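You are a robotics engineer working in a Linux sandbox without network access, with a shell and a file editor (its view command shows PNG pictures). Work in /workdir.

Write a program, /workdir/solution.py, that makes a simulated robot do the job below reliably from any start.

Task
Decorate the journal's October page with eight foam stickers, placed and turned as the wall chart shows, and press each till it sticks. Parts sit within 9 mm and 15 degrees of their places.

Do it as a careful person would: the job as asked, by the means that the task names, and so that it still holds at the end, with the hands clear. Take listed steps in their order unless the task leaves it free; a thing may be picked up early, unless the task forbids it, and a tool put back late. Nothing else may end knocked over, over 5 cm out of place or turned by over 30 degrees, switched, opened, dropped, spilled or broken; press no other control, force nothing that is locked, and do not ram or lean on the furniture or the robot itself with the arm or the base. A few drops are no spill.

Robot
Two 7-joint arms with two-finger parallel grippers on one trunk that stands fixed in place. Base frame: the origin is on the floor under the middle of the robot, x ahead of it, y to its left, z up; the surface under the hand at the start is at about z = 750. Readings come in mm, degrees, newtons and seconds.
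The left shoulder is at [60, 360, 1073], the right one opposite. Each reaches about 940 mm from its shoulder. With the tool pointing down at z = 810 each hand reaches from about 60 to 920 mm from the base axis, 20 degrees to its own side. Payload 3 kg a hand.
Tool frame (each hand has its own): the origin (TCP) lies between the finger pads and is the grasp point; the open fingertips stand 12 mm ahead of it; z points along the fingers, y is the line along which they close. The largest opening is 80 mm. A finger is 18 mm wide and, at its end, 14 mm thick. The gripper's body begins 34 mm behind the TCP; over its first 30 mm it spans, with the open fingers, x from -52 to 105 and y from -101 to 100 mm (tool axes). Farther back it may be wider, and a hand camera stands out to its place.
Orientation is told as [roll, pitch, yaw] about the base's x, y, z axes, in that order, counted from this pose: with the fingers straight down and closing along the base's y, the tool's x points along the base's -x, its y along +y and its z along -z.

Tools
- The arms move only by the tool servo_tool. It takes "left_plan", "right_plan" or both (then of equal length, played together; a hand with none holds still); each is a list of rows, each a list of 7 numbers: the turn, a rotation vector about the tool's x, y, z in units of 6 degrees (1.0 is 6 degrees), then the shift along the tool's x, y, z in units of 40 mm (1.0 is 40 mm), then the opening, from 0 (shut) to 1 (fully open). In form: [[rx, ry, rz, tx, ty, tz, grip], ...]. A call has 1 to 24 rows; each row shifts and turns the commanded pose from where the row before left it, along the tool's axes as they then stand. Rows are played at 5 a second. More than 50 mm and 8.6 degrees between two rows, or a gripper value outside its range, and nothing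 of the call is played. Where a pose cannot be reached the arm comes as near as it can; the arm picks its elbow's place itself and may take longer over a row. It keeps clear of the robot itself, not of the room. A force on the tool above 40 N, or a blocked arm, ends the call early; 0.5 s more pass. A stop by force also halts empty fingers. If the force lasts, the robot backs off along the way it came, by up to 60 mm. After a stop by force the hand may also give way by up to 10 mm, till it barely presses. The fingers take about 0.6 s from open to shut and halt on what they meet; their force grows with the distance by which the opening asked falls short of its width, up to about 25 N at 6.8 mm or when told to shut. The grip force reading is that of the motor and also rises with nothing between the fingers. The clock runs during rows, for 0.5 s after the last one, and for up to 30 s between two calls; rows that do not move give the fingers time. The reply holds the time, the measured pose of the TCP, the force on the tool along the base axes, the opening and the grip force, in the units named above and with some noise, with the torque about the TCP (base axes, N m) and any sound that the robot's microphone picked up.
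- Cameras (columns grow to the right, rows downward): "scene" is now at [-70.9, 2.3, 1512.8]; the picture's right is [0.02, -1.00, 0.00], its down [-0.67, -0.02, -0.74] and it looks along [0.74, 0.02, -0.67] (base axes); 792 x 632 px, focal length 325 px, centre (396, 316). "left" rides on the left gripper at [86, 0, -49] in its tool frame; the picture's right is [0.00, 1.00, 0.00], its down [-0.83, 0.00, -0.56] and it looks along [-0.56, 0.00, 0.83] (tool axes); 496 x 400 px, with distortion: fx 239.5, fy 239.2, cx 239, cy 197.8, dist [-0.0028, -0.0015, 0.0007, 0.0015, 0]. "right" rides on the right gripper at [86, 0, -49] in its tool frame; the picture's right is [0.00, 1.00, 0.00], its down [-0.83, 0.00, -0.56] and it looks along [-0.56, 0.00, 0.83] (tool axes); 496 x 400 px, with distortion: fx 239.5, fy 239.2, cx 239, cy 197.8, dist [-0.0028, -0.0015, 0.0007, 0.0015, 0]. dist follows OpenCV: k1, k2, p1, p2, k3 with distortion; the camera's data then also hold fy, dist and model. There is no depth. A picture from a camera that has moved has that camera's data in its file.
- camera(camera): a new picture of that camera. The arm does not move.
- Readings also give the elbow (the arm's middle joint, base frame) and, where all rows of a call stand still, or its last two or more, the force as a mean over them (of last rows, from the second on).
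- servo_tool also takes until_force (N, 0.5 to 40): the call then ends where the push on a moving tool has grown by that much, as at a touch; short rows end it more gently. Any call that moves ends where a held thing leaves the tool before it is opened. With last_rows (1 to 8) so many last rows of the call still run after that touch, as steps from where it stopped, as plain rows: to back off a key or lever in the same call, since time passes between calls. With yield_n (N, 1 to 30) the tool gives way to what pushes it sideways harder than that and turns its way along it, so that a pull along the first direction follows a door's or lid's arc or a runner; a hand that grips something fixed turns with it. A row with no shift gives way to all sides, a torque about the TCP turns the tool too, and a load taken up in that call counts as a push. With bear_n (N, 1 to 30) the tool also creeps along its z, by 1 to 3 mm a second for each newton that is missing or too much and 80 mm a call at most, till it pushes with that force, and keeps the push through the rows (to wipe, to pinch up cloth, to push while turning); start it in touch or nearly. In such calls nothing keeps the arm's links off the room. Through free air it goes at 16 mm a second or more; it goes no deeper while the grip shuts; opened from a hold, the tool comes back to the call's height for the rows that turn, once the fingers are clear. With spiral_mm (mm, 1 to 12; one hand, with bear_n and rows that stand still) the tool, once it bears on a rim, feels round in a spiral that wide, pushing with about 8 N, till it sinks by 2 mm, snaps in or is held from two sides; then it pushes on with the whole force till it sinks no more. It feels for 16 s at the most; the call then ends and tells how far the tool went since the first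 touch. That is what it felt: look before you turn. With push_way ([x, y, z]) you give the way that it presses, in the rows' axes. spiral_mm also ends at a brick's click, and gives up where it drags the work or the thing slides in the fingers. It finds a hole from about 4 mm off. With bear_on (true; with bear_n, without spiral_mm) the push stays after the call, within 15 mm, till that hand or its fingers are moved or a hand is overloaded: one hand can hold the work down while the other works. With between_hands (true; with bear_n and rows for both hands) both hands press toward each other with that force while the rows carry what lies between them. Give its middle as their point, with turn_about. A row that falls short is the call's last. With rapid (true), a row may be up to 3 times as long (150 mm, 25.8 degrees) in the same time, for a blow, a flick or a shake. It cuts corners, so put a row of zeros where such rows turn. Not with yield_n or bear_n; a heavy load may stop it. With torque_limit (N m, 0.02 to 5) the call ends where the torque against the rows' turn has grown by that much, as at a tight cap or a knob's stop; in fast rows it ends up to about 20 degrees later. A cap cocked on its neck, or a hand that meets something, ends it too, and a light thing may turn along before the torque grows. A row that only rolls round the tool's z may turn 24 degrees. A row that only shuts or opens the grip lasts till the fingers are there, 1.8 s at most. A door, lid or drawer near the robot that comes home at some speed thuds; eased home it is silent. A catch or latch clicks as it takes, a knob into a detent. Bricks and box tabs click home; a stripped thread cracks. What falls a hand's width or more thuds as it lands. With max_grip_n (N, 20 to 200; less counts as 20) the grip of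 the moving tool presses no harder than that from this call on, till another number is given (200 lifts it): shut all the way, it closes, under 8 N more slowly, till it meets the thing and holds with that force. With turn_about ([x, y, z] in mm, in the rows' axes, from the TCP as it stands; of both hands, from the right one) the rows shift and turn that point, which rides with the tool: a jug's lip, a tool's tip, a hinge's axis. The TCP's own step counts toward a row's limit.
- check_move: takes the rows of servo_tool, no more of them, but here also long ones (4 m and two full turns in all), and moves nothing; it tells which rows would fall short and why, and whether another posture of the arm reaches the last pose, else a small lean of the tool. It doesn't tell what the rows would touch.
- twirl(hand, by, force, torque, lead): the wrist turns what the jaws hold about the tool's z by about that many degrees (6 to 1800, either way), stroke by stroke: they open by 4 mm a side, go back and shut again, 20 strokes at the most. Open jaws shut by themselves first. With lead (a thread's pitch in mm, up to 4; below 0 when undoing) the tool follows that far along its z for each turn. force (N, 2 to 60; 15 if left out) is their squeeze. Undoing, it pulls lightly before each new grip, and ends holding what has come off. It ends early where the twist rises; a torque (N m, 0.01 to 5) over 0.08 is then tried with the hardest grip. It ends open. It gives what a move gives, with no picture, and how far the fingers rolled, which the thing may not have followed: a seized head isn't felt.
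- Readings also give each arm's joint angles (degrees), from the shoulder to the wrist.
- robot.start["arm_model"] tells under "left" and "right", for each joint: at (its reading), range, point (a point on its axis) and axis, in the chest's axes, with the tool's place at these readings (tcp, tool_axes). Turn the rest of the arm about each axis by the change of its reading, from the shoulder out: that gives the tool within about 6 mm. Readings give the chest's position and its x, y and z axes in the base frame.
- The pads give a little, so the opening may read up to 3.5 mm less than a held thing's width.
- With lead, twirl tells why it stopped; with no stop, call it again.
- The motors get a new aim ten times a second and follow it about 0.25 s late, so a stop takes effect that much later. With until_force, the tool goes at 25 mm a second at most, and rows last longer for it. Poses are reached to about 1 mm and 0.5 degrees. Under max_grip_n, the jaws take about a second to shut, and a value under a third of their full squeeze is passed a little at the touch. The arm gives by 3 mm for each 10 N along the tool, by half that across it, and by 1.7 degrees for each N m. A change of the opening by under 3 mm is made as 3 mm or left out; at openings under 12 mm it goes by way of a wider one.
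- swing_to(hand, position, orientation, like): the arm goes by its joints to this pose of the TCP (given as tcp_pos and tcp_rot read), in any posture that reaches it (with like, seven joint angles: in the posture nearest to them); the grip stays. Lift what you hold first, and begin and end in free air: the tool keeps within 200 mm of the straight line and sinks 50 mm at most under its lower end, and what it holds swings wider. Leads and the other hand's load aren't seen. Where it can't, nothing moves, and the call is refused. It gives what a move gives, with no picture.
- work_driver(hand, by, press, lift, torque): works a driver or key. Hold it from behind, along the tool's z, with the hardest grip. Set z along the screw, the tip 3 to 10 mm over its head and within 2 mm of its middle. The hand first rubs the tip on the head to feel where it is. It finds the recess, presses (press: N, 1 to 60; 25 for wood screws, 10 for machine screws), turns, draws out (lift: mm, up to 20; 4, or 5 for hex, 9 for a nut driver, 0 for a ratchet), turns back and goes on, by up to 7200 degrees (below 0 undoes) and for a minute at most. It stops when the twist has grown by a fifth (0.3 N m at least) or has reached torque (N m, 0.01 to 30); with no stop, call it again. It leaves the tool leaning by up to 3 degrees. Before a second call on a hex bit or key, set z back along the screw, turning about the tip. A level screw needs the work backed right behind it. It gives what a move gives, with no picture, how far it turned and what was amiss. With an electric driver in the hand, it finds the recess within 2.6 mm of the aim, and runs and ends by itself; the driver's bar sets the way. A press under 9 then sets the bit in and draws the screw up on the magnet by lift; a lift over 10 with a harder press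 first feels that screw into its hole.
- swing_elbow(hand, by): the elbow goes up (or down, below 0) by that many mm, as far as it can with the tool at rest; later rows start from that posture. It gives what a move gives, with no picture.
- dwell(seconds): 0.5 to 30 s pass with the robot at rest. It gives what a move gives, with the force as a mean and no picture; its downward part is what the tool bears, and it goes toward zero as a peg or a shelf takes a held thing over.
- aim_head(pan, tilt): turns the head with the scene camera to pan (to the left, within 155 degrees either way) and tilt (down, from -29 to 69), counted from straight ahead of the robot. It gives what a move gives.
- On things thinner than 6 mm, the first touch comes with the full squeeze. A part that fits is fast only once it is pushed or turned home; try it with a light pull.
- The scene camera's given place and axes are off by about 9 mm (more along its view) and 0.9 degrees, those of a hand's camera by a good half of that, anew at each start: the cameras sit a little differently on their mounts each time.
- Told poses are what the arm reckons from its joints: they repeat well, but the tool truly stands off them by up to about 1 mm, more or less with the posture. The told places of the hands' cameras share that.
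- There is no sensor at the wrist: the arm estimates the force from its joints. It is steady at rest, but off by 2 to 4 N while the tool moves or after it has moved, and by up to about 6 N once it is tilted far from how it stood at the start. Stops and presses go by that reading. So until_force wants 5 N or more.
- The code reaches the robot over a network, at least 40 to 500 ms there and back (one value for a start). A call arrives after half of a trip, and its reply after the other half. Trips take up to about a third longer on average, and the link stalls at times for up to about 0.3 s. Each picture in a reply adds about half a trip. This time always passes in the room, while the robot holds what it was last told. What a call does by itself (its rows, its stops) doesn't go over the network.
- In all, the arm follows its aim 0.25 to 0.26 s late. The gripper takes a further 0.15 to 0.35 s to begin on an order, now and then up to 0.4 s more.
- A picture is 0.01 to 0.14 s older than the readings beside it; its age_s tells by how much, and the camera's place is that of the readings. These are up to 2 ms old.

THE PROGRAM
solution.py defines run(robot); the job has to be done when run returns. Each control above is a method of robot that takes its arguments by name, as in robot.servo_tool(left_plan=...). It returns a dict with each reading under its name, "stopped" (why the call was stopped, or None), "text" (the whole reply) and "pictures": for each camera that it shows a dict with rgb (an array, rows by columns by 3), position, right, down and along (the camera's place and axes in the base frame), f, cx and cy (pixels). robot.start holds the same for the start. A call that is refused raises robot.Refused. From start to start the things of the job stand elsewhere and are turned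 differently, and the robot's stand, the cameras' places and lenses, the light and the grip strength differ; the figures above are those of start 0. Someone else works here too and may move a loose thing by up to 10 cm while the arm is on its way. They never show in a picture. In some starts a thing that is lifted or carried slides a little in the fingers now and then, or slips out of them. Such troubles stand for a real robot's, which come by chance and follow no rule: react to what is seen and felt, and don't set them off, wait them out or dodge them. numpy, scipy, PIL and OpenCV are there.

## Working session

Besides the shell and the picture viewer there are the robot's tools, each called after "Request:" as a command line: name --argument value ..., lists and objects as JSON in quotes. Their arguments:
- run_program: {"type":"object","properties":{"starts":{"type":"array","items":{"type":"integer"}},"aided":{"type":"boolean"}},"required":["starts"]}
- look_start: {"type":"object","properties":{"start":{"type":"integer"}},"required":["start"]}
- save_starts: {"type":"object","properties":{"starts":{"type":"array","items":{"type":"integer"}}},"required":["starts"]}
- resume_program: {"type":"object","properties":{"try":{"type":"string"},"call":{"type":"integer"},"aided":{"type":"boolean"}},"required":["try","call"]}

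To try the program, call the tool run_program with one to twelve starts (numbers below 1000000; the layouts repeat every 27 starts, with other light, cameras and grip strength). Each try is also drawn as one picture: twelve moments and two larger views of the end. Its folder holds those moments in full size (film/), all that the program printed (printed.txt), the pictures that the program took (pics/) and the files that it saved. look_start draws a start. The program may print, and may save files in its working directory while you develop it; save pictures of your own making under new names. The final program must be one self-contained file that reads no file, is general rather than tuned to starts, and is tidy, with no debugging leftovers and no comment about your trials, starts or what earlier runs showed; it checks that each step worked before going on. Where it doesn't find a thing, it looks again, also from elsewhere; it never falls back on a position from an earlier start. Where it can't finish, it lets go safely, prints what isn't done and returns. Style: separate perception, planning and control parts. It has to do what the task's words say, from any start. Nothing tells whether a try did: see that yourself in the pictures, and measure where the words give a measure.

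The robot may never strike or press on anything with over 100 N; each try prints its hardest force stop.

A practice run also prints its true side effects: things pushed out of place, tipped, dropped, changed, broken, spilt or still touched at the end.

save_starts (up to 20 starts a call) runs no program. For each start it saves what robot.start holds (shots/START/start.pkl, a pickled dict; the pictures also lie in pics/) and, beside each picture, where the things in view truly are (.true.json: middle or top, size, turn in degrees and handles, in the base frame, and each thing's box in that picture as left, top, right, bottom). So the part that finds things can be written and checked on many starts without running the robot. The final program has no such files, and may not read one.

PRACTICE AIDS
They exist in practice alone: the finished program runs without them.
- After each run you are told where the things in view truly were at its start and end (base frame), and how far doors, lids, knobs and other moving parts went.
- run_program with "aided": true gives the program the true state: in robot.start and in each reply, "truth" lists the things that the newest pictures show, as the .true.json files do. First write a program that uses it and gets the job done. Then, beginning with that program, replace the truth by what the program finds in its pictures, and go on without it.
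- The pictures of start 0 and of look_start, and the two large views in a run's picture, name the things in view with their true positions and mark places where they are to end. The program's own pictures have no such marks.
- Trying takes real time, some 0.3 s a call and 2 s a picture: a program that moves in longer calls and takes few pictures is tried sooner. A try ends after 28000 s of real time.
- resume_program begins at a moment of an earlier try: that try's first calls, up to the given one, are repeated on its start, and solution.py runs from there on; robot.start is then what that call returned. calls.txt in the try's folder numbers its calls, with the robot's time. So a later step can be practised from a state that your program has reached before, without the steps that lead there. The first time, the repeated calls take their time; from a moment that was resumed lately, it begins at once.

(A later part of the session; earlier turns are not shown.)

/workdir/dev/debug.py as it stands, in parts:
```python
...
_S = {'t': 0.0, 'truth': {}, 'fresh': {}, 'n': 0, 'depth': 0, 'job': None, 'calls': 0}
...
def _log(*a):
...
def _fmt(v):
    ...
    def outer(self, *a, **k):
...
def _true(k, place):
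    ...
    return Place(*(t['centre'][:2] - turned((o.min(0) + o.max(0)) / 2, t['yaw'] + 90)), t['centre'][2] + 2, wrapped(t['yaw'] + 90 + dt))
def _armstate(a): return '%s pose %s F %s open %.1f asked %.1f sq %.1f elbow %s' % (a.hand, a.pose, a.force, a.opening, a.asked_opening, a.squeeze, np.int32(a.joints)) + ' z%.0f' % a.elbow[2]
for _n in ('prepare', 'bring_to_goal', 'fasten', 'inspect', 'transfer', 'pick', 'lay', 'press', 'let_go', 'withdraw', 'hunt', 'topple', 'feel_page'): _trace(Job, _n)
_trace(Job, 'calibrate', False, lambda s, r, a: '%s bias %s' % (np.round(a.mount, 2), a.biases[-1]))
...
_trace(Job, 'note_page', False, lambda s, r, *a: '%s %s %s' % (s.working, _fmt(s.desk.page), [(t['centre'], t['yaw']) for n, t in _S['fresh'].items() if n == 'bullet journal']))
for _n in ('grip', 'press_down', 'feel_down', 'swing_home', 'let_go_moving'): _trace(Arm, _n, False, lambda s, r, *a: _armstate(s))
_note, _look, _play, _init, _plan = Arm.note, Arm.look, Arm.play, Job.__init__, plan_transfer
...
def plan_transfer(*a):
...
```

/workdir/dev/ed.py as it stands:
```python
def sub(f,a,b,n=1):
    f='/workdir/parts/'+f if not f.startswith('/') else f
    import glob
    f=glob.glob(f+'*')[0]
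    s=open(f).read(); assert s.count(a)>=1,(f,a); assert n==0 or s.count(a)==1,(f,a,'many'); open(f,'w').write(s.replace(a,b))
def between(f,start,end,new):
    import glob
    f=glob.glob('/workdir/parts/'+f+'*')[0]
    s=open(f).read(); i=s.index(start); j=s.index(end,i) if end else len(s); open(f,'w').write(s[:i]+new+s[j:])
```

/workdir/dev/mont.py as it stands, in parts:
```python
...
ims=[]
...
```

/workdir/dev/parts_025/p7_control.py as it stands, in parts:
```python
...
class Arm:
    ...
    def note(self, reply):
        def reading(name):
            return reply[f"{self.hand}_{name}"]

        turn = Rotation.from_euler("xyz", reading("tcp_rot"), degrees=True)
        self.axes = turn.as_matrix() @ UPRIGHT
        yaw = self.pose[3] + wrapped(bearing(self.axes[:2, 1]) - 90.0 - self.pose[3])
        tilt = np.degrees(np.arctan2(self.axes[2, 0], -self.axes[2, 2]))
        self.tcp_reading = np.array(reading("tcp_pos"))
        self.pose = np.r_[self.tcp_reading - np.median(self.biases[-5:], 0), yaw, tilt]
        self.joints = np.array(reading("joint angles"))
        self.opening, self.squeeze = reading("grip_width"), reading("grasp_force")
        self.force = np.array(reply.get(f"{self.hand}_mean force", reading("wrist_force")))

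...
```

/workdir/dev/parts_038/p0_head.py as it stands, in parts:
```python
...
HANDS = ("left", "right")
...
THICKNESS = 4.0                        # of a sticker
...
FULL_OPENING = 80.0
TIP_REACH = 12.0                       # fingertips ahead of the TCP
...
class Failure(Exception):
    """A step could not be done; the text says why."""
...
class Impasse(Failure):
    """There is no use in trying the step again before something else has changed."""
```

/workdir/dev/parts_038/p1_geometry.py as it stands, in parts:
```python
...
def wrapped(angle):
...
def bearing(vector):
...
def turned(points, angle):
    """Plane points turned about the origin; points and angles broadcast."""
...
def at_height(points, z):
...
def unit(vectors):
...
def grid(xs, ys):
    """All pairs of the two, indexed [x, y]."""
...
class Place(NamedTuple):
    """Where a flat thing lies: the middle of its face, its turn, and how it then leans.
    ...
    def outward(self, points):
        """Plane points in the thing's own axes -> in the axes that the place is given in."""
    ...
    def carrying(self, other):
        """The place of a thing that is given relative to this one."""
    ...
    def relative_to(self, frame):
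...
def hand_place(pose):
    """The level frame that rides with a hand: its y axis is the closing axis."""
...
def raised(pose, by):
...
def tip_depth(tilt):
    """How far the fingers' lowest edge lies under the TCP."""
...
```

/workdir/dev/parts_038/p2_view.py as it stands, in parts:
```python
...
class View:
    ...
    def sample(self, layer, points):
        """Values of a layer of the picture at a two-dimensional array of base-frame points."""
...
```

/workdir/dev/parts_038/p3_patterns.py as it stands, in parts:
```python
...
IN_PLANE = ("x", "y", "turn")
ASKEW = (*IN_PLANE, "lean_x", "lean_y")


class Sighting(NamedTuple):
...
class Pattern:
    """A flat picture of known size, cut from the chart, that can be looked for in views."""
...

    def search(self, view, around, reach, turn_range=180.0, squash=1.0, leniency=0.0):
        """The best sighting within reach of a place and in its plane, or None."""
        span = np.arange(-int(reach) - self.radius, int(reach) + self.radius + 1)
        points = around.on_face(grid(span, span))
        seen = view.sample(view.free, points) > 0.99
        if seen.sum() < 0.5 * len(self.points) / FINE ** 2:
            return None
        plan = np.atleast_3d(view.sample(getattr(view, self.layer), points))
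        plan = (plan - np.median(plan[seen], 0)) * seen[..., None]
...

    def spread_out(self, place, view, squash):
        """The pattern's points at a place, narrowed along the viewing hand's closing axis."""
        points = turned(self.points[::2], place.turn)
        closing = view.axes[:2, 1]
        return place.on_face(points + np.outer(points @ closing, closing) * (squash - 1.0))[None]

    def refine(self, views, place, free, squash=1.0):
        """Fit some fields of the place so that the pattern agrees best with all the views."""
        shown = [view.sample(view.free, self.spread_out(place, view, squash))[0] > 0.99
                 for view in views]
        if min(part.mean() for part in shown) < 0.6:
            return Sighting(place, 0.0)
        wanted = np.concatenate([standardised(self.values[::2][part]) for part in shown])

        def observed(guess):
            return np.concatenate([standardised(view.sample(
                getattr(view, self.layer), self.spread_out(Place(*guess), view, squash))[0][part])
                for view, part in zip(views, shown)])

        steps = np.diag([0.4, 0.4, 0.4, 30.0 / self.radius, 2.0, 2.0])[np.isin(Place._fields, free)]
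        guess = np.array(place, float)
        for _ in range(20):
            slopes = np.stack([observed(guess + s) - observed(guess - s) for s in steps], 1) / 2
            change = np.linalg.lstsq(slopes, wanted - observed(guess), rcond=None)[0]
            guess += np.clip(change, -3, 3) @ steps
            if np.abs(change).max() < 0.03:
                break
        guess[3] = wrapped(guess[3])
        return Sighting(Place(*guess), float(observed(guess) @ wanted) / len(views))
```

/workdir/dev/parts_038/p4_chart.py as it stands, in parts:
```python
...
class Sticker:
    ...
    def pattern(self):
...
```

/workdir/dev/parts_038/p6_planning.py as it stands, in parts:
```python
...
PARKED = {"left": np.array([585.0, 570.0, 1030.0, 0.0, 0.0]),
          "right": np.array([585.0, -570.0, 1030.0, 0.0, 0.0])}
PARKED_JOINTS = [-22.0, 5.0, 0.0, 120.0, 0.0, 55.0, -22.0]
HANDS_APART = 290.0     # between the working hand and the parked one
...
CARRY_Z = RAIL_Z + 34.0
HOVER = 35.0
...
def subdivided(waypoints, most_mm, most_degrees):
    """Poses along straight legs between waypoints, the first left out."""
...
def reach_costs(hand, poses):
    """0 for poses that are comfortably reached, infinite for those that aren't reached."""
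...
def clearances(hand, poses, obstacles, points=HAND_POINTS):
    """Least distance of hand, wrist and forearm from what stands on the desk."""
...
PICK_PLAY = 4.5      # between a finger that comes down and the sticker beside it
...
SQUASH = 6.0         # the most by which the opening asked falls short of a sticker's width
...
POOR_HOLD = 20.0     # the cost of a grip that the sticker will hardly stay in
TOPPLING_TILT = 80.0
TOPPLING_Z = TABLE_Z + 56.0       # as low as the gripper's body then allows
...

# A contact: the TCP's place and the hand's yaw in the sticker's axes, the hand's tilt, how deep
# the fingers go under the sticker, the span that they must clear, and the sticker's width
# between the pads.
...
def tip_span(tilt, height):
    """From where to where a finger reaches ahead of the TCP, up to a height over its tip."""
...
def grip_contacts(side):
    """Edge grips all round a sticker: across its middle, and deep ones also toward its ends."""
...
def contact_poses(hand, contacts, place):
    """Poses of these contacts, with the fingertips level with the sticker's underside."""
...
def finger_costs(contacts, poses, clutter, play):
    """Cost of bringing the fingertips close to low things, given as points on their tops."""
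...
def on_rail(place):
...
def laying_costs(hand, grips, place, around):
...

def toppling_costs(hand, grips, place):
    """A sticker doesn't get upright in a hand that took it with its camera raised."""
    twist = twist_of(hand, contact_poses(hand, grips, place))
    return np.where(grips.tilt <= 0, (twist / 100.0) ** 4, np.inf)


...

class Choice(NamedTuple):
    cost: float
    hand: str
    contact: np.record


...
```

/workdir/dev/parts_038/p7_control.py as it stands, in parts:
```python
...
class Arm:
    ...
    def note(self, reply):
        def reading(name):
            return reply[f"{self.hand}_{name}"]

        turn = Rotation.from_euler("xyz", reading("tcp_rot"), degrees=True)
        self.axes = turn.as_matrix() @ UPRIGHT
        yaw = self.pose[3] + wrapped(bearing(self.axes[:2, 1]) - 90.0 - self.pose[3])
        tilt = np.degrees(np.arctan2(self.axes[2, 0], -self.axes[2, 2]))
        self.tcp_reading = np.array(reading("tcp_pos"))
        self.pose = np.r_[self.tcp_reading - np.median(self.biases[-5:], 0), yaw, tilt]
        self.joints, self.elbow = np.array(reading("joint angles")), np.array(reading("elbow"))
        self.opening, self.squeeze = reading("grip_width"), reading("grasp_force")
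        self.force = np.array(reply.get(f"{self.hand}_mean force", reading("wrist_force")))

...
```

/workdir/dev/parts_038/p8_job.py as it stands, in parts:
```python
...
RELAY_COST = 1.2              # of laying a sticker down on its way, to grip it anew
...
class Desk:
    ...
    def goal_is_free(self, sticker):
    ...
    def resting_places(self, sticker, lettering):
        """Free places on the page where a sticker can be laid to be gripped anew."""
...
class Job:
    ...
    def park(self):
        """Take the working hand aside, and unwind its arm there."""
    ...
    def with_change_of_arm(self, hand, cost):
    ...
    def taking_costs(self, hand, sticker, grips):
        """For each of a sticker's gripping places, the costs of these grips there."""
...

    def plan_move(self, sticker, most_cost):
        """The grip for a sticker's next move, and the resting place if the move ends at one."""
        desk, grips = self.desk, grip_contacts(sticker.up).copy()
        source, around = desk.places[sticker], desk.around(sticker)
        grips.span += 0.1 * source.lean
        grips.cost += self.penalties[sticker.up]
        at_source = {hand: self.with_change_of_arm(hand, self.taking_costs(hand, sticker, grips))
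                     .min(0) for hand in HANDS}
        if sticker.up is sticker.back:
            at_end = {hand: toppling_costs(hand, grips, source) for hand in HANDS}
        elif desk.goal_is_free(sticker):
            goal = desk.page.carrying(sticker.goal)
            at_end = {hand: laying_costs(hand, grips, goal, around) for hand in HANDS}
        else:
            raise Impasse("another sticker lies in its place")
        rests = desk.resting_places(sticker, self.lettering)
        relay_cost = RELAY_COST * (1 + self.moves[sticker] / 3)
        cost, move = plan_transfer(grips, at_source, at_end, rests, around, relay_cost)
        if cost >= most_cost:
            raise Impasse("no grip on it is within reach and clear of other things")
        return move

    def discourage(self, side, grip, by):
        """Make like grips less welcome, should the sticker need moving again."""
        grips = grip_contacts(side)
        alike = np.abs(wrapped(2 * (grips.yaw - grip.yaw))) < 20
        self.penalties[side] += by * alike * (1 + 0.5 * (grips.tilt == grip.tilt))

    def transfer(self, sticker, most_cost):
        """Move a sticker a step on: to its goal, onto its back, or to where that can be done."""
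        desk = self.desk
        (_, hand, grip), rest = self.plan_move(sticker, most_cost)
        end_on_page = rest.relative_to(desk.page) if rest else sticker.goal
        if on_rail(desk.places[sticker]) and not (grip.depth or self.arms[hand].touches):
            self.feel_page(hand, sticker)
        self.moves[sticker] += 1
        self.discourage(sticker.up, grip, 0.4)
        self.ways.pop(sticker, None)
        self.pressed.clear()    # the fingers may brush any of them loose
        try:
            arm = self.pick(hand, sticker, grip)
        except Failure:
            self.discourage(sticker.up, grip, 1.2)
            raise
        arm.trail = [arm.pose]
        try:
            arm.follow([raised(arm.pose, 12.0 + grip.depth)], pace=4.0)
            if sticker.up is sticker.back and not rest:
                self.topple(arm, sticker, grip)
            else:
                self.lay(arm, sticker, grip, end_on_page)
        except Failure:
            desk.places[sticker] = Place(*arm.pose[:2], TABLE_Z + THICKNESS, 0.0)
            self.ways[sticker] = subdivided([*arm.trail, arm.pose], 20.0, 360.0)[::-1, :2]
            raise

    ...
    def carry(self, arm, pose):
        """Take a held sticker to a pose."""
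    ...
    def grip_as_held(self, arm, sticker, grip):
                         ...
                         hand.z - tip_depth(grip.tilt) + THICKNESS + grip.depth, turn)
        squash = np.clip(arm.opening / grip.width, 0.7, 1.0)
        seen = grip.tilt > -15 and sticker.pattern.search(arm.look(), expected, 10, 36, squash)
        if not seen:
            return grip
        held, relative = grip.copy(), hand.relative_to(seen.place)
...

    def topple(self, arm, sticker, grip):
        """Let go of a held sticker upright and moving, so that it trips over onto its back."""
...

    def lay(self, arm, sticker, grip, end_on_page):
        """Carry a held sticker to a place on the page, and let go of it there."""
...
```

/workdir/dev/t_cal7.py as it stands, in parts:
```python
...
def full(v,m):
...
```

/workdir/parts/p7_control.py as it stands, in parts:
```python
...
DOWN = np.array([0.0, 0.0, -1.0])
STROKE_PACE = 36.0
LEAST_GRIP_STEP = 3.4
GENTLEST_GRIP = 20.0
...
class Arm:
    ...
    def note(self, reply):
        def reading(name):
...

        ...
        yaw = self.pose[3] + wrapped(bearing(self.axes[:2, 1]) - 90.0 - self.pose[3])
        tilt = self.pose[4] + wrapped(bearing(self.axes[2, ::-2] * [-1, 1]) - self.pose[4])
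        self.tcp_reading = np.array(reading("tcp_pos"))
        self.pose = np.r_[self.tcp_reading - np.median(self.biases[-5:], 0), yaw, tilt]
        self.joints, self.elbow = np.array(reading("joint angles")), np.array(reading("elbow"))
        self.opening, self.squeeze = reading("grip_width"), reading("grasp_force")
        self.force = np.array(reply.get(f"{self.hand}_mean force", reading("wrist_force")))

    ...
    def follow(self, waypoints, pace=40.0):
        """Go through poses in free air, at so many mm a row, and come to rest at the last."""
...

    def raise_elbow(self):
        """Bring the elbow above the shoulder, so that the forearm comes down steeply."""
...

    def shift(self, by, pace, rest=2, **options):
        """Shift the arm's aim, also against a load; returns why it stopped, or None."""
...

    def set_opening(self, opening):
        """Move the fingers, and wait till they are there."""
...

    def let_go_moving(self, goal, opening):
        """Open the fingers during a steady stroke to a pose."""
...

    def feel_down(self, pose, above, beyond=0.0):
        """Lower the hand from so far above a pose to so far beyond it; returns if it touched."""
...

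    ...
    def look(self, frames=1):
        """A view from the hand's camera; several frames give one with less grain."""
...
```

```bash
cd /workdir; cut -c1-230 runs/041_start4016/log.txt; ls runs/041_start4016/pics | grep png; sed -n 151,162p parts/p4*
```

```text
  15.2 c4     left pose [ 459.7    0.3 1110.2 -132.2    0. ] F [-0.2  0.2  0.5] open 22.2 asked 22.0 sq 0.1 elbow [ 27  -3  14 116   0  67 -90] z1393
  18.0 c5     left pose [ 460.4    0.4 1110.3 -131.9  -60.1] F [-0.3  1.   1.2] open 22.2 asked 22.0 sq 0.0 elbow [  18    6    5  113   55   88 -124] z1378 [ 168.  316. 1378.]
  20.8 c6     left pose [ 459.7   -1.1 1109.9 -131.9 -120.2] F [-0.4 -1.4  3.5] open 22.2 asked 22.0 sq 0.0 elbow [   9   28   10  114   89  123 -135] z1313 [ 276.   311.  1312.9]
  24.0 c8     left pose [ 459.8    0.  1110.8 -132.1 -155. ] F [-1.9 -2.1  0.3] open 22.2 asked 22.0 sq 0.0 elbow [   6   41   19  116  107  141 -133] z1259 [ 322.1  299.9 1259.1]
  25.8 c9     left pose [ 459.9   -0.6 1109.8 -131.8 -180.4] F [-2.9 -3.   1. ] open 22.2 asked 22.0 sq 0.1 elbow [   3   50   32  118  120  151 -129] z1219 [ 345.   297.1 1219. ]
  27.6 c10    left pose [ 460.4    0.2 1109.9 -132.1 -204.7] F [-3.  -3.1  0.9] open 22.2 asked 22.0 sq 0.0 elbow [   0   61   48  119  131  157 -125] z1174 [ 364.   299.  1174.1]
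  29.3 c11    left pose [ 459.7    0.4 1110.1 -132.1 -179.8] F [-2.5 -2.8  0.6] open 22.2 asked 22.0 sq 0.0 elbow [   4   50   32  118  121  151 -129] z1221 [ 343.9  295.1 1221. ]
  40.1 c14    right pose [ 460.5   -0.  1160.8  138.2   -0.1] F [ 0.1 -0.3  1.4] open 41.1 asked 42.0 sq 0.1 elbow [ 27  -4  14 110   1  74 -97] z1394
  43.2 c16    right pose [ 459.8    0.2 1125.1  138.2   -0.1] F [-0.8  0.9  1.9] open 41.1 asked 42.0 sq 0.1 elbow [ 27  -3  14 114   1  69 -97] z1394
  43.2 c16    left pose [ 459.7    0.4 1110.1 -132.1 -179.8] F [-2.5 -2.8  0.6] open 22.2 asked 22.0 sq 0.0 elbow [   4   50   32  118  121  151 -129] z1221
  45.8 c18    right pose [ 459.6    0.2 1125.4  137.8    0.2] F [-0.4  0.3  2.3] open 29.6 asked 28.0 sq 0.0 elbow [ 27  -4  14 115   0  68 -96] z1394
  47.9 c19    left pose [ 459.8    0.3 1110.1 -132.1 -179.9] F [-2.9 -2.6  1.1] open 34.0 asked 34.0 sq 0.1 elbow [   4   50   32  118  121  151 -129] z1221
  62.5 c23    left pose [ 459.6    0.3 1109.6 -132.     0.1] F [ 0.5 -0.3  0.4] open 34.0 asked 34.0 sq 0.0 elbow [ 27  -3  13 116   0  66 -90] z1393
  68.5 c25    left pose [ 585.   569.7 1030.8    0.1    0.2] F [ 1.   0.5 -0.1] open 34.0 asked 34.0 sq 0.1 elbow [ -8   5 -14 117   1  56 -22] z1380
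  76.9 c28    right pose [ 459.8   -0.3 1110.3  131.8   -0.1] F [-2.  -0.8  0.3] open 23.7 asked 22.0 sq 0.0 elbow [ 26  -3  15 116   1  66 -90] z1393
  79.6 c29    right pose [ 459.9   -0.6 1110.5  132.1  -60.2] F [ 3.  -2.1 -2.6] open 23.7 asked 22.0 sq 0.1 elbow [  18    6    5  113   55   89 -124] z1378 [ 168.1 -315.8 1377.9]
  82.4 c30    right pose [ 460.1   -0.2 1109.1  132.3 -120. ] F [3.5 0.9 0.1] open 23.7 asked 22.0 sq 0.0 elbow [   8   28   10  114   88  123 -135] z1312 [ 276.9 -311.8 1312. ]
  84.6 c31    right pose [ 460.5   -0.  1110.5  131.8 -154.9] F [ 1.6  2.5 -1.1] open 23.7 asked 22.0 sq 0.1 elbow [   6   41   20  116  107  141 -134] z1259 [ 322.9 -302.9 1258.8]
  86.4 c32    right pose [ 459.8    0.4 1110.   131.9 -179.9] F [ 0.4  4.5 -2. ] open 23.7 asked 22.0 sq 0.0 elbow [   3   51   33  118  119  150 -130] z1218 [ 345.9 -299.1 1218. ]
  88.2 c33    right pose [ 460.4   -0.4 1109.9  131.9 -204.9] F [0.1 5.2 0.3] open 23.7 asked 22.0 sq 0.1 elbow [   0   62   49  119  130  156 -125] z1174 [ 364.9 -301.9 1173.8]
  90.0 c34    right pose [ 460.     0.6 1109.8  132.  -180. ] F [ 1.   3.5 -0.8] open 23.7 asked 22.0 sq 0.0 elbow [   3   50   32  118  120  151 -129] z1219 [ 345.1 -297.2 1218.9]
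  99.4 c37    left pose [ 459.8   -0.2 1160.2 -138.1   -0.2] F [-0.8  0.5  1.4] open 42.2 asked 42.0 sq 0.0 elbow [ 30  -4  10 110   1  73 -96] z1394
 102.5 c39    left pose [ 460.    -0.4 1124.7 -138.1    0.2] F [-1.2 -0.9  1.8] open 42.2 asked 42.0 sq 0.1 elbow [ 30  -3  11 114   0  69 -96] z1393
 102.5 c39    right pose [ 460.     0.6 1109.8  132.  -180. ] F [ 1.   3.5 -0.8] open 23.7 asked 22.0 sq 0.0 elbow [   3   50   32  118  120  151 -129] z1219
 105.2 c41    left pose [ 459.9   -0.5 1124.9 -138.1    0.2] F [-1.2 -0.9  1.8] open 27.0 asked 28.0 sq 0.1 elbow [ 30  -3  11 114   0  69 -96] z1393
 107.6 c42    right pose [ 459.9    0.4 1109.8  132.  -180. ] F [1.  4.2 0.7] open 33.7 asked 34.0 sq 0.0 elbow [   3   50   32  118  120  151 -129] z1219
 122.2 c46    right pose [ 459.4   -0.4 1109.8  132.    -0.1] F [-1.4 -1.4  0. ] open 33.7 asked 34.0 sq 0.0 elbow [ 26  -3  14 116   1  66 -90] z1393
 128.2 c48    right pose [ 585.1 -570.3 1030.2    0.     0.1] F [-0.8 -2.   2.1] open 33.7 asked 34.0 sq 0.0 elbow [ -9   5 -13 118   1  56 -22] z1380
000_left.png
000_right.png
000_scene.png
021_right.png
022_scene.png
024_right.png
053_left.png
054_scene.png
056_left.png
def blank_back(shape, face):
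    """The back of the same sticker: only its mirrored shape shows, paler than its surroundings."""
    mirrored = shape[:, ::-1]
    middle = np.argwhere(mirrored).mean(0)
    foam = cv2.dilate(np.uint8(mirrored), disc(2 * BORDER * FINE))
    foam = np.float32(cv2.GaussianBlur(np.float32(foam), (0, 0), 0.7 * FINE) > 0.5)
    sheet = edge_sides(foam, 0.8 * FINE, 2.0 * FINE, 0.1)
    mask = cv2.dilate(foam, disc(4 * FINE)) > 0
    return Side(Pattern("relief", sheet, mask, middle, least_score=0.51),
                face.outline[::-1] * [1, -1])
```

```bash
cd /workdir; P=runs/041_start4016/pics; python3 dev/mont.py /tmp/m1.png 3 0.9 $P/021_right.png $P/022_scene.png $P/024_right.png; grep -n -A45 '^class View' parts/p2* | cut -d- -f2- | head -80
```

```text
12:class View:
    """A picture of a hand camera, with the pose of the tool that it was taken from."""

    def __init__(self, picture, opening, mount):
        """mount: how the camera sits off its told place; a shift in tool axes, and a roll."""
        self.picture, self.opening = picture, opening
        self.rgb = np.asarray(picture["rgb"], np.float32)
        self.lens = np.array([[picture["f"], 0, picture["cx"]],
                              [0, picture.get("fy", picture["f"]), picture["cy"]], [0, 0, 1]])
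        self.distortion = np.array(picture.get("dist", np.zeros(5)), float)
        told = unit(np.array([picture["right"], picture["down"], picture["along"]], float))
        cos, sin = heading(CAMERA_SLANT)
        self.axes = told.T @ [[0, 1, 0], [-cos, 0, -sin], [-sin, 0, cos]]
        self.tcp = picture["position"] - self.axes @ CAMERA_AT
        self.eye = self.from_tool(CAMERA_AT + mount[:3])
        self.camera_axes = Rotation.from_euler("z", mount[3], degrees=True).as_matrix() @ told

    def with_mount(self, mount):
        return View(self.picture, self.opening, mount)

    def from_tool(self, points):
        return self.tcp + points @ self.axes.T

    def pixels(self, points):
        """Column and row of base-frame points; far outside for what lies beside or behind."""
        local = (points - self.eye) @ self.camera_axes.T
        depth = np.maximum(local[..., 2], 0.3 * np.linalg.norm(local, axis=-1))
        x, y = local[..., 0] / depth, local[..., 1] / depth
        k1, k2, p1, p2, k3 = self.distortion
        r2 = np.minimum(x * x + y * y, 2.0)
        gain = 1 + r2 * (k1 + r2 * (k2 + r2 * k3))
        x, y = (x * gain + 2 * p1 * x * y + p2 * (r2 + 2 * x * x),
                y * gain + 2 * p2 * x * y + p1 * (r2 + 2 * y * y))
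        pixels = np.stack([x, y], -1) * np.diag(self.lens)[:2] + self.lens[:2, 2]
        return np.where(local[..., 2:] > 0, pixels, -1e4)

    def rays(self, pixels):
        """Base-frame directions of pixels, of length 1 along the camera's view."""
        flat = cv2.undistortPoints(np.asarray(pixels, float).reshape(-1, 1, 2), self.lens,
                                   self.distortion)
        return at_height(flat[:, 0], 1.0) @ self.camera_axes

    def on_level(self, pixels, z):
        rays = self.rays(pixels)
        return (self.eye + rays * (z - self.eye[2]) / np.minimum(rays[:, 2:], -1e-3))[:, :2]
```

View /tmp/m1.png

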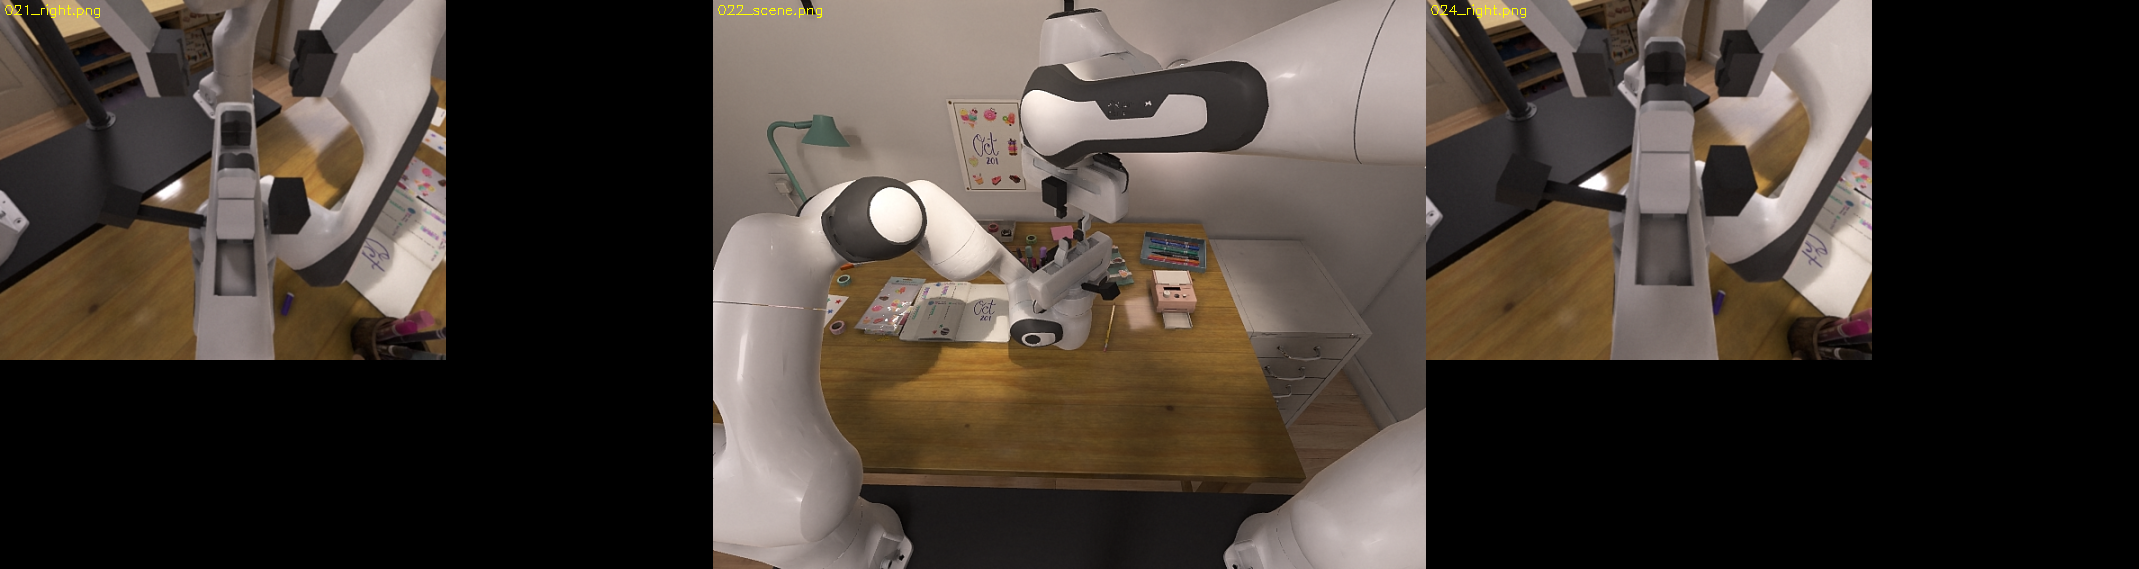

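```bash
cd /workdir; python3 - <<'E'
exec(open('/workdir/dev/ed.py').read())
# --- squash as a vector
sub('p3','ASKEW = (*IN_PLANE, "lean_x", "lean_y")\n','ASKEW = (*IN_PLANE, "lean_x", "lean_y")\nUNSQUASHED = np.zeros(2)\n')
sub('p3','turn_range=180.0, squash=1.0, leniency=0.0','turn_range=180.0, squash=UNSQUASHED, leniency=0.0')
between('p3','    def spread_out(','        if min(part.mean()','''    def spread_out(self, place, squash):
        """The pattern's points at a place, narrowed along a vector by the share that it is long."""
        points = turned(self.points[::2], place.turn)
        return place.on_face(points - np.outer(points @ unit(squash), squash))[None]

    def refine(self, views, place, free, squash=UNSQUASHED):
        """Fit some fields of the place so that the pattern agrees best with all the views."""
        shown = [view.sample(view.free, self.spread_out(place, squash))[0] > 0.99 for view in views]
''')
sub('p3','self.spread_out(Place(*guess), view, squash)','self.spread_out(Place(*guess), squash)')
# --- planning
sub('p6','''PARKED_JOINTS =''','''MEETING = {"left": np.array([460.0, 0.0, 1110.0, -135.0, 0.0]),    # here the fingers can cross
           "right": np.array([460.0, 0.0, 1110.0, 135.0, 0.0])}
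PARKED_JOINTS =''')
between('p6','TOPPLING_TILT =','\n# A contact:','''HANDING_DEPTH = 5.0  # of the fingertips that take a sticker from the other hand
''')
between('p6','def toppling_costs(','class Choice(','''def offering_pose(hand, grip):
    """The pose in which an upturned hand holds a sticker out, level, to the other."""
    return MEETING[hand] + [0.0, 0.0, 0.0, 0.0, grip.tilt - 180.0]


def offered(pose, grip):
    """In an upturned hand that took a sticker by its back: the face's place, and the fingertips."""
    frame = hand_place(raised(pose, tip_depth(grip.tilt)))
    middle = turned([grip.x, grip.y], -grip.yaw) * [1, -1]
    ahead = -np.linspace(*tip_span(grip.tilt, THICKNESS + HANDING_DEPTH), 7)
    aside = (grip.width - SQUASH) / 2 + np.linspace(0.0, 24.0, 7)
    fingertips = frame.outward(grid(ahead, np.r_[aside, -aside]).reshape(-1, 2))
    return frame.carrying(Place(*middle, 0.0, 180.0 + grip.yaw)), at_height(fingertips, frame.z)


def receiving_costs(hand, grips, place, fingertips):
    """The costs of gripping a sticker between the other hand's fingertips."""
    fits = (grips.tilt == 0) & (grips.depth == HANDING_DEPTH)
    poses = raised(contact_poses(hand, grips[fits], place), -HANDING_DEPTH)
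    cost = np.full(len(grips), np.inf)
    cost[fits] = (finger_costs(grips[fits], poses, fingertips, PICK_PLAY)
                  + reach_costs(hand, poses) + ((poses[:, 3] - MEETING[hand][3]) / 90.0) ** 2)
    return cost


@lru_cache(maxsize=None)
def handing_costs(sticker):
    """For each grip on a sticker's back, the cost of the best that the other hand can add."""
    def least(grip):
        offer = offered(offering_pose("left", grip), grip)
        return np.min(on_face.cost + receiving_costs("right", on_face, *offer))

    on_face = grip_contacts(sticker.face)
    return np.array([np.inf if grip.depth or abs(grip.tilt) > 25 else least(grip)
                     for grip in grip_contacts(sticker.back)])


''')
# --- control
sub('p7','STROKE_PACE = 36.0\n','')
between('p7','    def raise_elbow(','    def shift(','')
between('p7','    def let_go_moving(','    def feel_down(','''    def squash(self, grip):
        """Along which way, and by what share, the fingers narrow a sticker in this grip."""
        return self.axes[:2, 1] * np.clip(1.0 - self.opening / grip.width, 0.0, 0.3)

''')
sub('p7','''        self.joints, self.elbow = np.array(reading("joint angles")), np.array(reading("elbow"))
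''','''        self.joints = np.array(reading("joint angles"))
''')
sub('p7',"""        tilt = self.pose[4] + wrapped(bearing(self.axes[2, ::-2] * [-1, 1]) - self.pose[4])
""","""        tilt = np.degrees(np.arctan2(self.axes[2, 0], -self.axes[2, 2]))
        tilt = self.pose[4] + wrapped(tilt - self.pose[4])
""")
# --- job
between('p8','    def plan_move(','    def discourage(','''    def grips_on(self, side):
        grips = grip_contacts(side).copy()
        grips.cost += self.penalties[side]
        return grips

    def plan_move(self, sticker, grips, at_source, most_cost):
        """The grip for a sticker's next move, and the resting place if the move ends at one."""
        desk, around = self.desk, self.desk.around(sticker)
        if sticker.up is sticker.back:
            at_end = dict.fromkeys(HANDS, handing_costs(sticker))
        else:
            goal = desk.page.carrying(sticker.goal)
            at_end = {hand: laying_costs(hand, grips, goal, around) for hand in HANDS}
        rests = desk.resting_places(sticker, self.lettering)
        relay_cost = RELAY_COST * (1 + self.moves[sticker] / 3)
        cost, move = plan_transfer(grips, at_source, at_end, rests, around, relay_cost)
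        if cost >= most_cost:
            raise Impasse("no grip on it is within reach and clear of other things")
        return move

''')
between('p8','    def transfer(','        if on_rail(desk.places[sticker]) and not (grip.depth','''    def transfer(self, sticker, most_cost):
        """Move a sticker to its goal, face up, or to a place from which that can be done."""
        desk, grips = self.desk, self.grips_on(sticker.up)
        if not desk.goal_is_free(sticker):
            raise Impasse("another sticker lies in its place")
        grips.span += 0.1 * desk.places[sticker].lean
        at_source = {hand: self.with_change_of_arm(hand, self.taking_costs(hand, sticker, grips))
                     .min(0) for hand in HANDS}
        (_, hand, grip), rest = self.plan_move(sticker, grips, at_source, most_cost)
''')
sub('p8','''                self.topple(arm, sticker, grip)
            else:
                self.lay(arm, sticker, grip, end_on_page)
''','''                arm, grip, rest = self.hand_over(arm, sticker, grip)
            self.lay(arm, sticker, grip, rest.relative_to(desk.page) if rest else sticker.goal)
''')
sub('p8','''        squash = np.clip(arm.opening / grip.width, 0.7, 1.0)
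        seen = grip.tilt > -15 and sticker.pattern.search(arm.look(), expected, 10, 36, squash)
''','''        seen = grip.tilt > -15 and sticker.pattern.search(
            arm.look(), expected, 10, 36, arm.squash(grip))
''')
between('p8','    def topple(','    def lay(','''    def hand_over(self, giver, sticker, given):
        """Turn a held sticker over by upturning the hand, and take it with the other hand.

        Returns the other arm with its grip, and the resting place if its move ends at one.
        """
        taker = next(arm for arm in self.arms.values() if arm is not giver)
        meeting, offer = MEETING[giver.hand], offering_pose(giver.hand, given)
        aside = meeting + [0.0, 0.55 * PARKED[giver.hand][1], 0.0, 0.0, 0.0]
        turning = subdivided([meeting, offer, aside], 20.0, 15.0)
        if clearances(giver.hand, turning, self.desk.obstacles).min() < 10.0:
            raise Failure("there is no room to turn it over")
        self.carry(giver, meeting)
        above = raised(MEETING[taker.hand], 90.0)
        way_in = [PARKED[taker.hand], np.r_[PARKED[taker.hand][:2], above[2], 0.0, 0.0]]
        try:
            giver.follow([offer])
            taker.follow([*way_in, above])
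            grip, rest = self.receive(taker, giver, sticker, given)
        except Failure:
            taker.set_opening(FULL_OPENING)
            taker.follow([raised(taker.pose, above[2] - taker.pose[2]), *way_in[::-1]])
            giver.follow([meeting, raised(meeting, CARRY_Z - meeting[2])])
            raise
        giver.set_opening(given.span + 2 * PICK_PLAY)
        taker.trail = [taker.pose]
        taker.follow([raised(taker.pose, 50.0)], pace=8.0)
        giver.follow([aside])
        self.park()
        self.working = taker.hand
        return taker, grip, rest

    def receive(self, taker, giver, sticker, given):
        """Grip a sticker that the other hand holds out; returns the grip and the resting place."""
        if not giver.holding:
            raise Failure("it slipped out of the fingers")
        sticker.up, grips = sticker.face, self.grips_on(sticker.face)
        place, fingertips = offered(giver.pose, given)
        taker.follow([np.r_[place.xy, place.z + TIP_REACH + HOVER, MEETING[taker.hand][3:]]])
        seen = sticker.pattern.search(taker.look(), place, 12, 36, giver.squash(given))
        place = seen.place if seen else place
        at_source = {giver.hand: np.full(len(grips), np.inf),
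                     taker.hand: receiving_costs(taker.hand, grips, place, fingertips)}
        (_, _, grip), rest = self.plan_move(sticker, grips, at_source, np.inf)
        taker.set_opening(grip.span + 2 * PICK_PLAY)
        pose = raised(contact_poses(taker.hand, grip, place), -grip.depth)
        taker.feel_down(pose, 14.0)
        if taker.pose[2] > pose[2] + grip.depth:
            raise Failure("a finger came down on something")
        if not taker.grip(grip.width, SQUASH):
            raise Failure("the other hand didn't get hold of it")
        return grip, rest

''')
s=open('/workdir/dev/debug.py').read()
s=s.replace("'topple', ","'hand_over', 'receive', ").replace(", 'let_go_moving'","").replace(" + ' z%.0f' % a.elbow[2]","")
i=s.index('_rise = '); j=s.index('def _i2')
s=s[:i]+s[j:]
s+='''_off = offered
_srch = Pattern.search
def _s2(self, view, around, reach, turn_range=180.0, squash=UNSQUASHED, leniency=0.0):
    r = _srch(self, view, around, reach, turn_range, squash, leniency)
    if around.z > 1000:
        k = next(k for k in _S['job'].stickers if k.face.pattern is self)
        _log('offer expected', _fmt(around), 'seen', r and (_fmt(r.place), round(r.score, 2)), _true(k, r.place if r else around))
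    return r
Pattern.search = _s2
'''
open('/workdir/dev/debug.py','w').write(s)
E
cat dev/e17.py; grep -n -B1 -A22 'def transfer' parts/p8* | tail -12; sed -n 1,30p dev/lib.py; sed -n 1,40p dev/t_plan3.py | cut -c1-200
```

```text
_VARIANTS = [(-8, 80, 36), (-14, 80, 36), (0, 80, 36), (-14, 80, 48), (-8, 80, 24), (-20, 80, 36)]
def run(robot):
    global toppling_costs, TOPPLING_TILT, STROKE_PACE, STROKE, MOST_VAIN_HUNTS, places_to_look
    job = Job(robot); job.prepare(); desk = job.desk; out = open('fin.txt', 'w')
    rng = np.random.default_rng(int(abs(robot.start['left_tcp_pos'][0]) * 10)); n = rng.integers(6)
    places_to_look = lambda middle, old=places_to_look: old(middle)[:3]
    strokes = []; inner = Arm.let_go_moving
    def spy(self, goal, opening): strokes.append((self.pose.copy(), goal)); inner(self, goal, opening)
    Arm.let_go_moving = spy
    def truth(k): return _S['truth'].get('foam %s sticker' % _name(k)) if 0 else _S['fresh'].get('foam %s sticker' % _name(k))
    for i in rng.permutation(8)[:4]:
        k = job.stickers[i]; face, back = k.face, k.back; print(_name(k)[:5], end=': ', file=out)
        for attempt in range(4):
            pick, TOPPLING_TILT, STROKE_PACE = v = _VARIANTS[n % 6]; n += 1; STROKE = 4.9 * STROKE_PACE
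            toppling_costs = lambda hand, grips, place: np.where(grips.tilt == pick, (twist_of(hand, contact_poses(hand, grips, place)) / 100.0) ** 4, np.inf)
            try:
                if not attempt: job.locate(k)
                was = k.up; strokes.clear(); dropped = False
                if k.up is face: k.face, k.back = back, face
                try:
                    for m in range(3):
                        job.transfer(k, np.inf)
                        if k in job.lost: break
                        k.face, k.back = face, back; job.locate(k)
                        if k.up is face: k.face, k.back = back, face
                except Failure as f:
                    print('%d/%d/%d FAIL(%s)' % (*v, str(f)[:30]), end=' ', file=out, flush=True); job.let_go()
                finally: k.face, k.back = face, back
                job.locate(k); t = truth(k)
                if strokes:
                    a, b = strokes[0]; d = turned(desk.places[k].xy - a[:2], -a[3])
                    print('%d/%d/%d %s%s @%.0f,%.0f' % (*v, 'flip' if k.up is not was else 'NO', '' if t and (t['tilt'] > 90) == (k.up is back) else '?', *d), end=' | ', file=out, flush=True)
            except Failure as f:
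                print('%d/%d/%d LOST' % v, _S['truth'].get('foam %s sticker' % _name(k), {}).get('tilt'), end=' | ', file=out, flush=True); job.let_go(); break
        print(file=out, flush=True)
    job.withdraw()
471-        self.moves[sticker] += 1
472-        self.discourage(sticker.up, grip, 0.4)
473-        self.ways.pop(sticker, None)
474-        self.pressed.clear()    # the fingers may brush any of them loose
475-        try:
476-            arm = self.pick(hand, sticker, grip)
477-        except Failure:
478-            self.discourage(sticker.up, grip, 1.2)
479-            raise
480-        arm.trail = [arm.pose]
481-        try:
482-            arm.follow([raised(arm.pose, 12.0 + grip.depth)], pace=4.0)
import glob, pickle, sys
exec(''.join(open(f).read() for f in sorted(glob.glob('/workdir/parts/p*.py'))))
STARTS=(0,2,3,6,8,9,10,14,19,21,24,28)
NAMES=['ice cream','donut','ice lolly','macaron','strawberry','cupcake','cheesecake','chocolate cake']
def oldview(f,hand,mount=np.zeros(4)):
    p=pickle.load(open(f,'rb')); L=p['last']
    R=Rotation.from_euler('xyz',L[hand+'_tcp_rot'],degrees=True).as_matrix()@np.diag([-1.,1,-1])
    v=View(p,L[hand+'_grip_width'],mount); v.truth={t['name']:t for t in p['truth'] or []}
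    return v
def chart_of(s):
    for t in (s,s+4,0):
        if t not in STARTS: continue
        v=oldview(f'/workdir/runs/010_start{t}/chartC.pkl','left'); c=find_chart_frame(v)
        if c is not None: return v,c,read_chart(v,c)
np.set_printoptions(linewidth=200,suppress=True,precision=2)
def newview(f,mount=np.zeros(4)):
    p,tcp,axes,op,truth,pose=pickle.load(open(f,'rb'))
    v=View(p,op,mount); v.truth={t['name']:t for t in truth or []}; v.pose=pose; return v
import json
def picview(f,opening=80.,mount=np.zeros(4)):
    p=json.load(open(f[:-4]+'.json')); p['rgb']=cv2.imread(f)[...,::-1]
    C=np.array([p['right'],p['down'],p['along']]); s,c=np.sin(np.radians(34.2)),np.cos(np.radians(34.2))
    axes=C.T@np.array([[0,1,0],[-c,0,-s],[-s,0,c]])
    v=View(p,opening,mount)
    v.pose=np.r_[v.tcp,bearing(axes[:2,1])-90,np.degrees(np.arcsin(axes[2,0]))]; return v
def run_chart(d):
    """mounts and chart of a run folder"""
    M={}; chart=None
    for h in HANDS:
        for f in [f for f in sorted(glob.glob(f'{d}/pics/*_{h}.png')) if '/000_' not in f][:8]:
exec(open('/workdir/dev/lib.py').read())
import time, json
M,(st,lett)=run_chart('/workdir/runs/024_start1011')
P0=np.load('view/pts0.npy'); P0=P0[(P0[:,2]>773)&(P0[:,0]<760)&((P0[:,1]>20)|(P0[:,1]<-200))]
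DT=[-10,0,20,0,0,-20,0,20]
def layout(s):
    T={}
    for f in glob.glob(f'shots/{s}/pics/*.true.json'):
        for t in json.load(open(f))['things']: T[t['name']]=t
    for n,ref in (('pink highlighter cap',(675,135)),('grey fineliner cap',(704,147)),('thermal printer',(642,-280)),('magenta gel pen cap',(658,103)),('black fineliner cap',(669,79))):
        if n in T: d=np.array(T[n]['centre'][:2])-ref; break
    S=[T.get('foam %s sticker'%n) for n in NAMES]
    return d,S
REL=np.array([(68,0),(-60,56),(0,56),(68,56),(-60,0),(-60,-56),(0,0),(0,-56.)])
def make(s):
    d,S=layout(s); j=[i for i,t in enumerate(S) if t]
    if not j: return None
    j=j[0]; yaw=S[j]['yaw']+90; c=np.array(S[j]['centre'][:2])-turned(REL[j],yaw)
    rack=at_height(c+turned(grid(np.arange(-75,85,1.5),np.arange(-80,80,1.5)).reshape(-1,2),yaw),783.)
    D=Desk(Obstacles(np.r_[P0+np.r_[d,0],rack]),Place(605+d[0],230+d[1],757.,0))
    D.places={k:Place(*(c+turned(r-(turned(k.outline,dt).min(0)+turned(k.outline,dt).max(0))/2,yaw)),782.,yaw+dt) for k,r,dt in zip(st,REL,DT)}; D.rack=Rack(D.places)
    J=Job.__new__(Job); J.desk=D; J.stickers=st; J.lettering=lett; J.working=None; J.penalties=defaultdict(float); J.moves=Counter()
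    return J,d,c,yaw
if __name__=='__main__':
  for s in map(int,sys.argv[1:]) if len(sys.argv)>1 else range(27):
    m=make(s)
    if not m: print(s,'no truth'); continue
    J,d,c,yaw=m; D=J.desk; txt='%2d dy%4.0f rack %.0f,%.0f '%(s,d[1],*c); t0=time.time()
    for k,n in zip(st,NAMES):
        txt+='| '+n[:2]+n[4]+' '
        for i in range(4):
            try: ch,rest=J.plan_move(k,np.inf)
            except Failure as e: txt+='FAIL '; break
            J.working=ch.hand; g=ch.contact
            txt+='%s%.0f/%.0f/%.0f%s:%.0f '%(ch.hand[0].upper(),g.yaw%180,g.tilt,g.depth,'@%.0f'%a if abs(a:=heading(g.yaw%180)@[g.x,g.y])>7 else '',ch.cost)
            D.places[k]=rest or D.page.carrying(k.goal)
            if not rest: break
    print(txt,flush=True)
```

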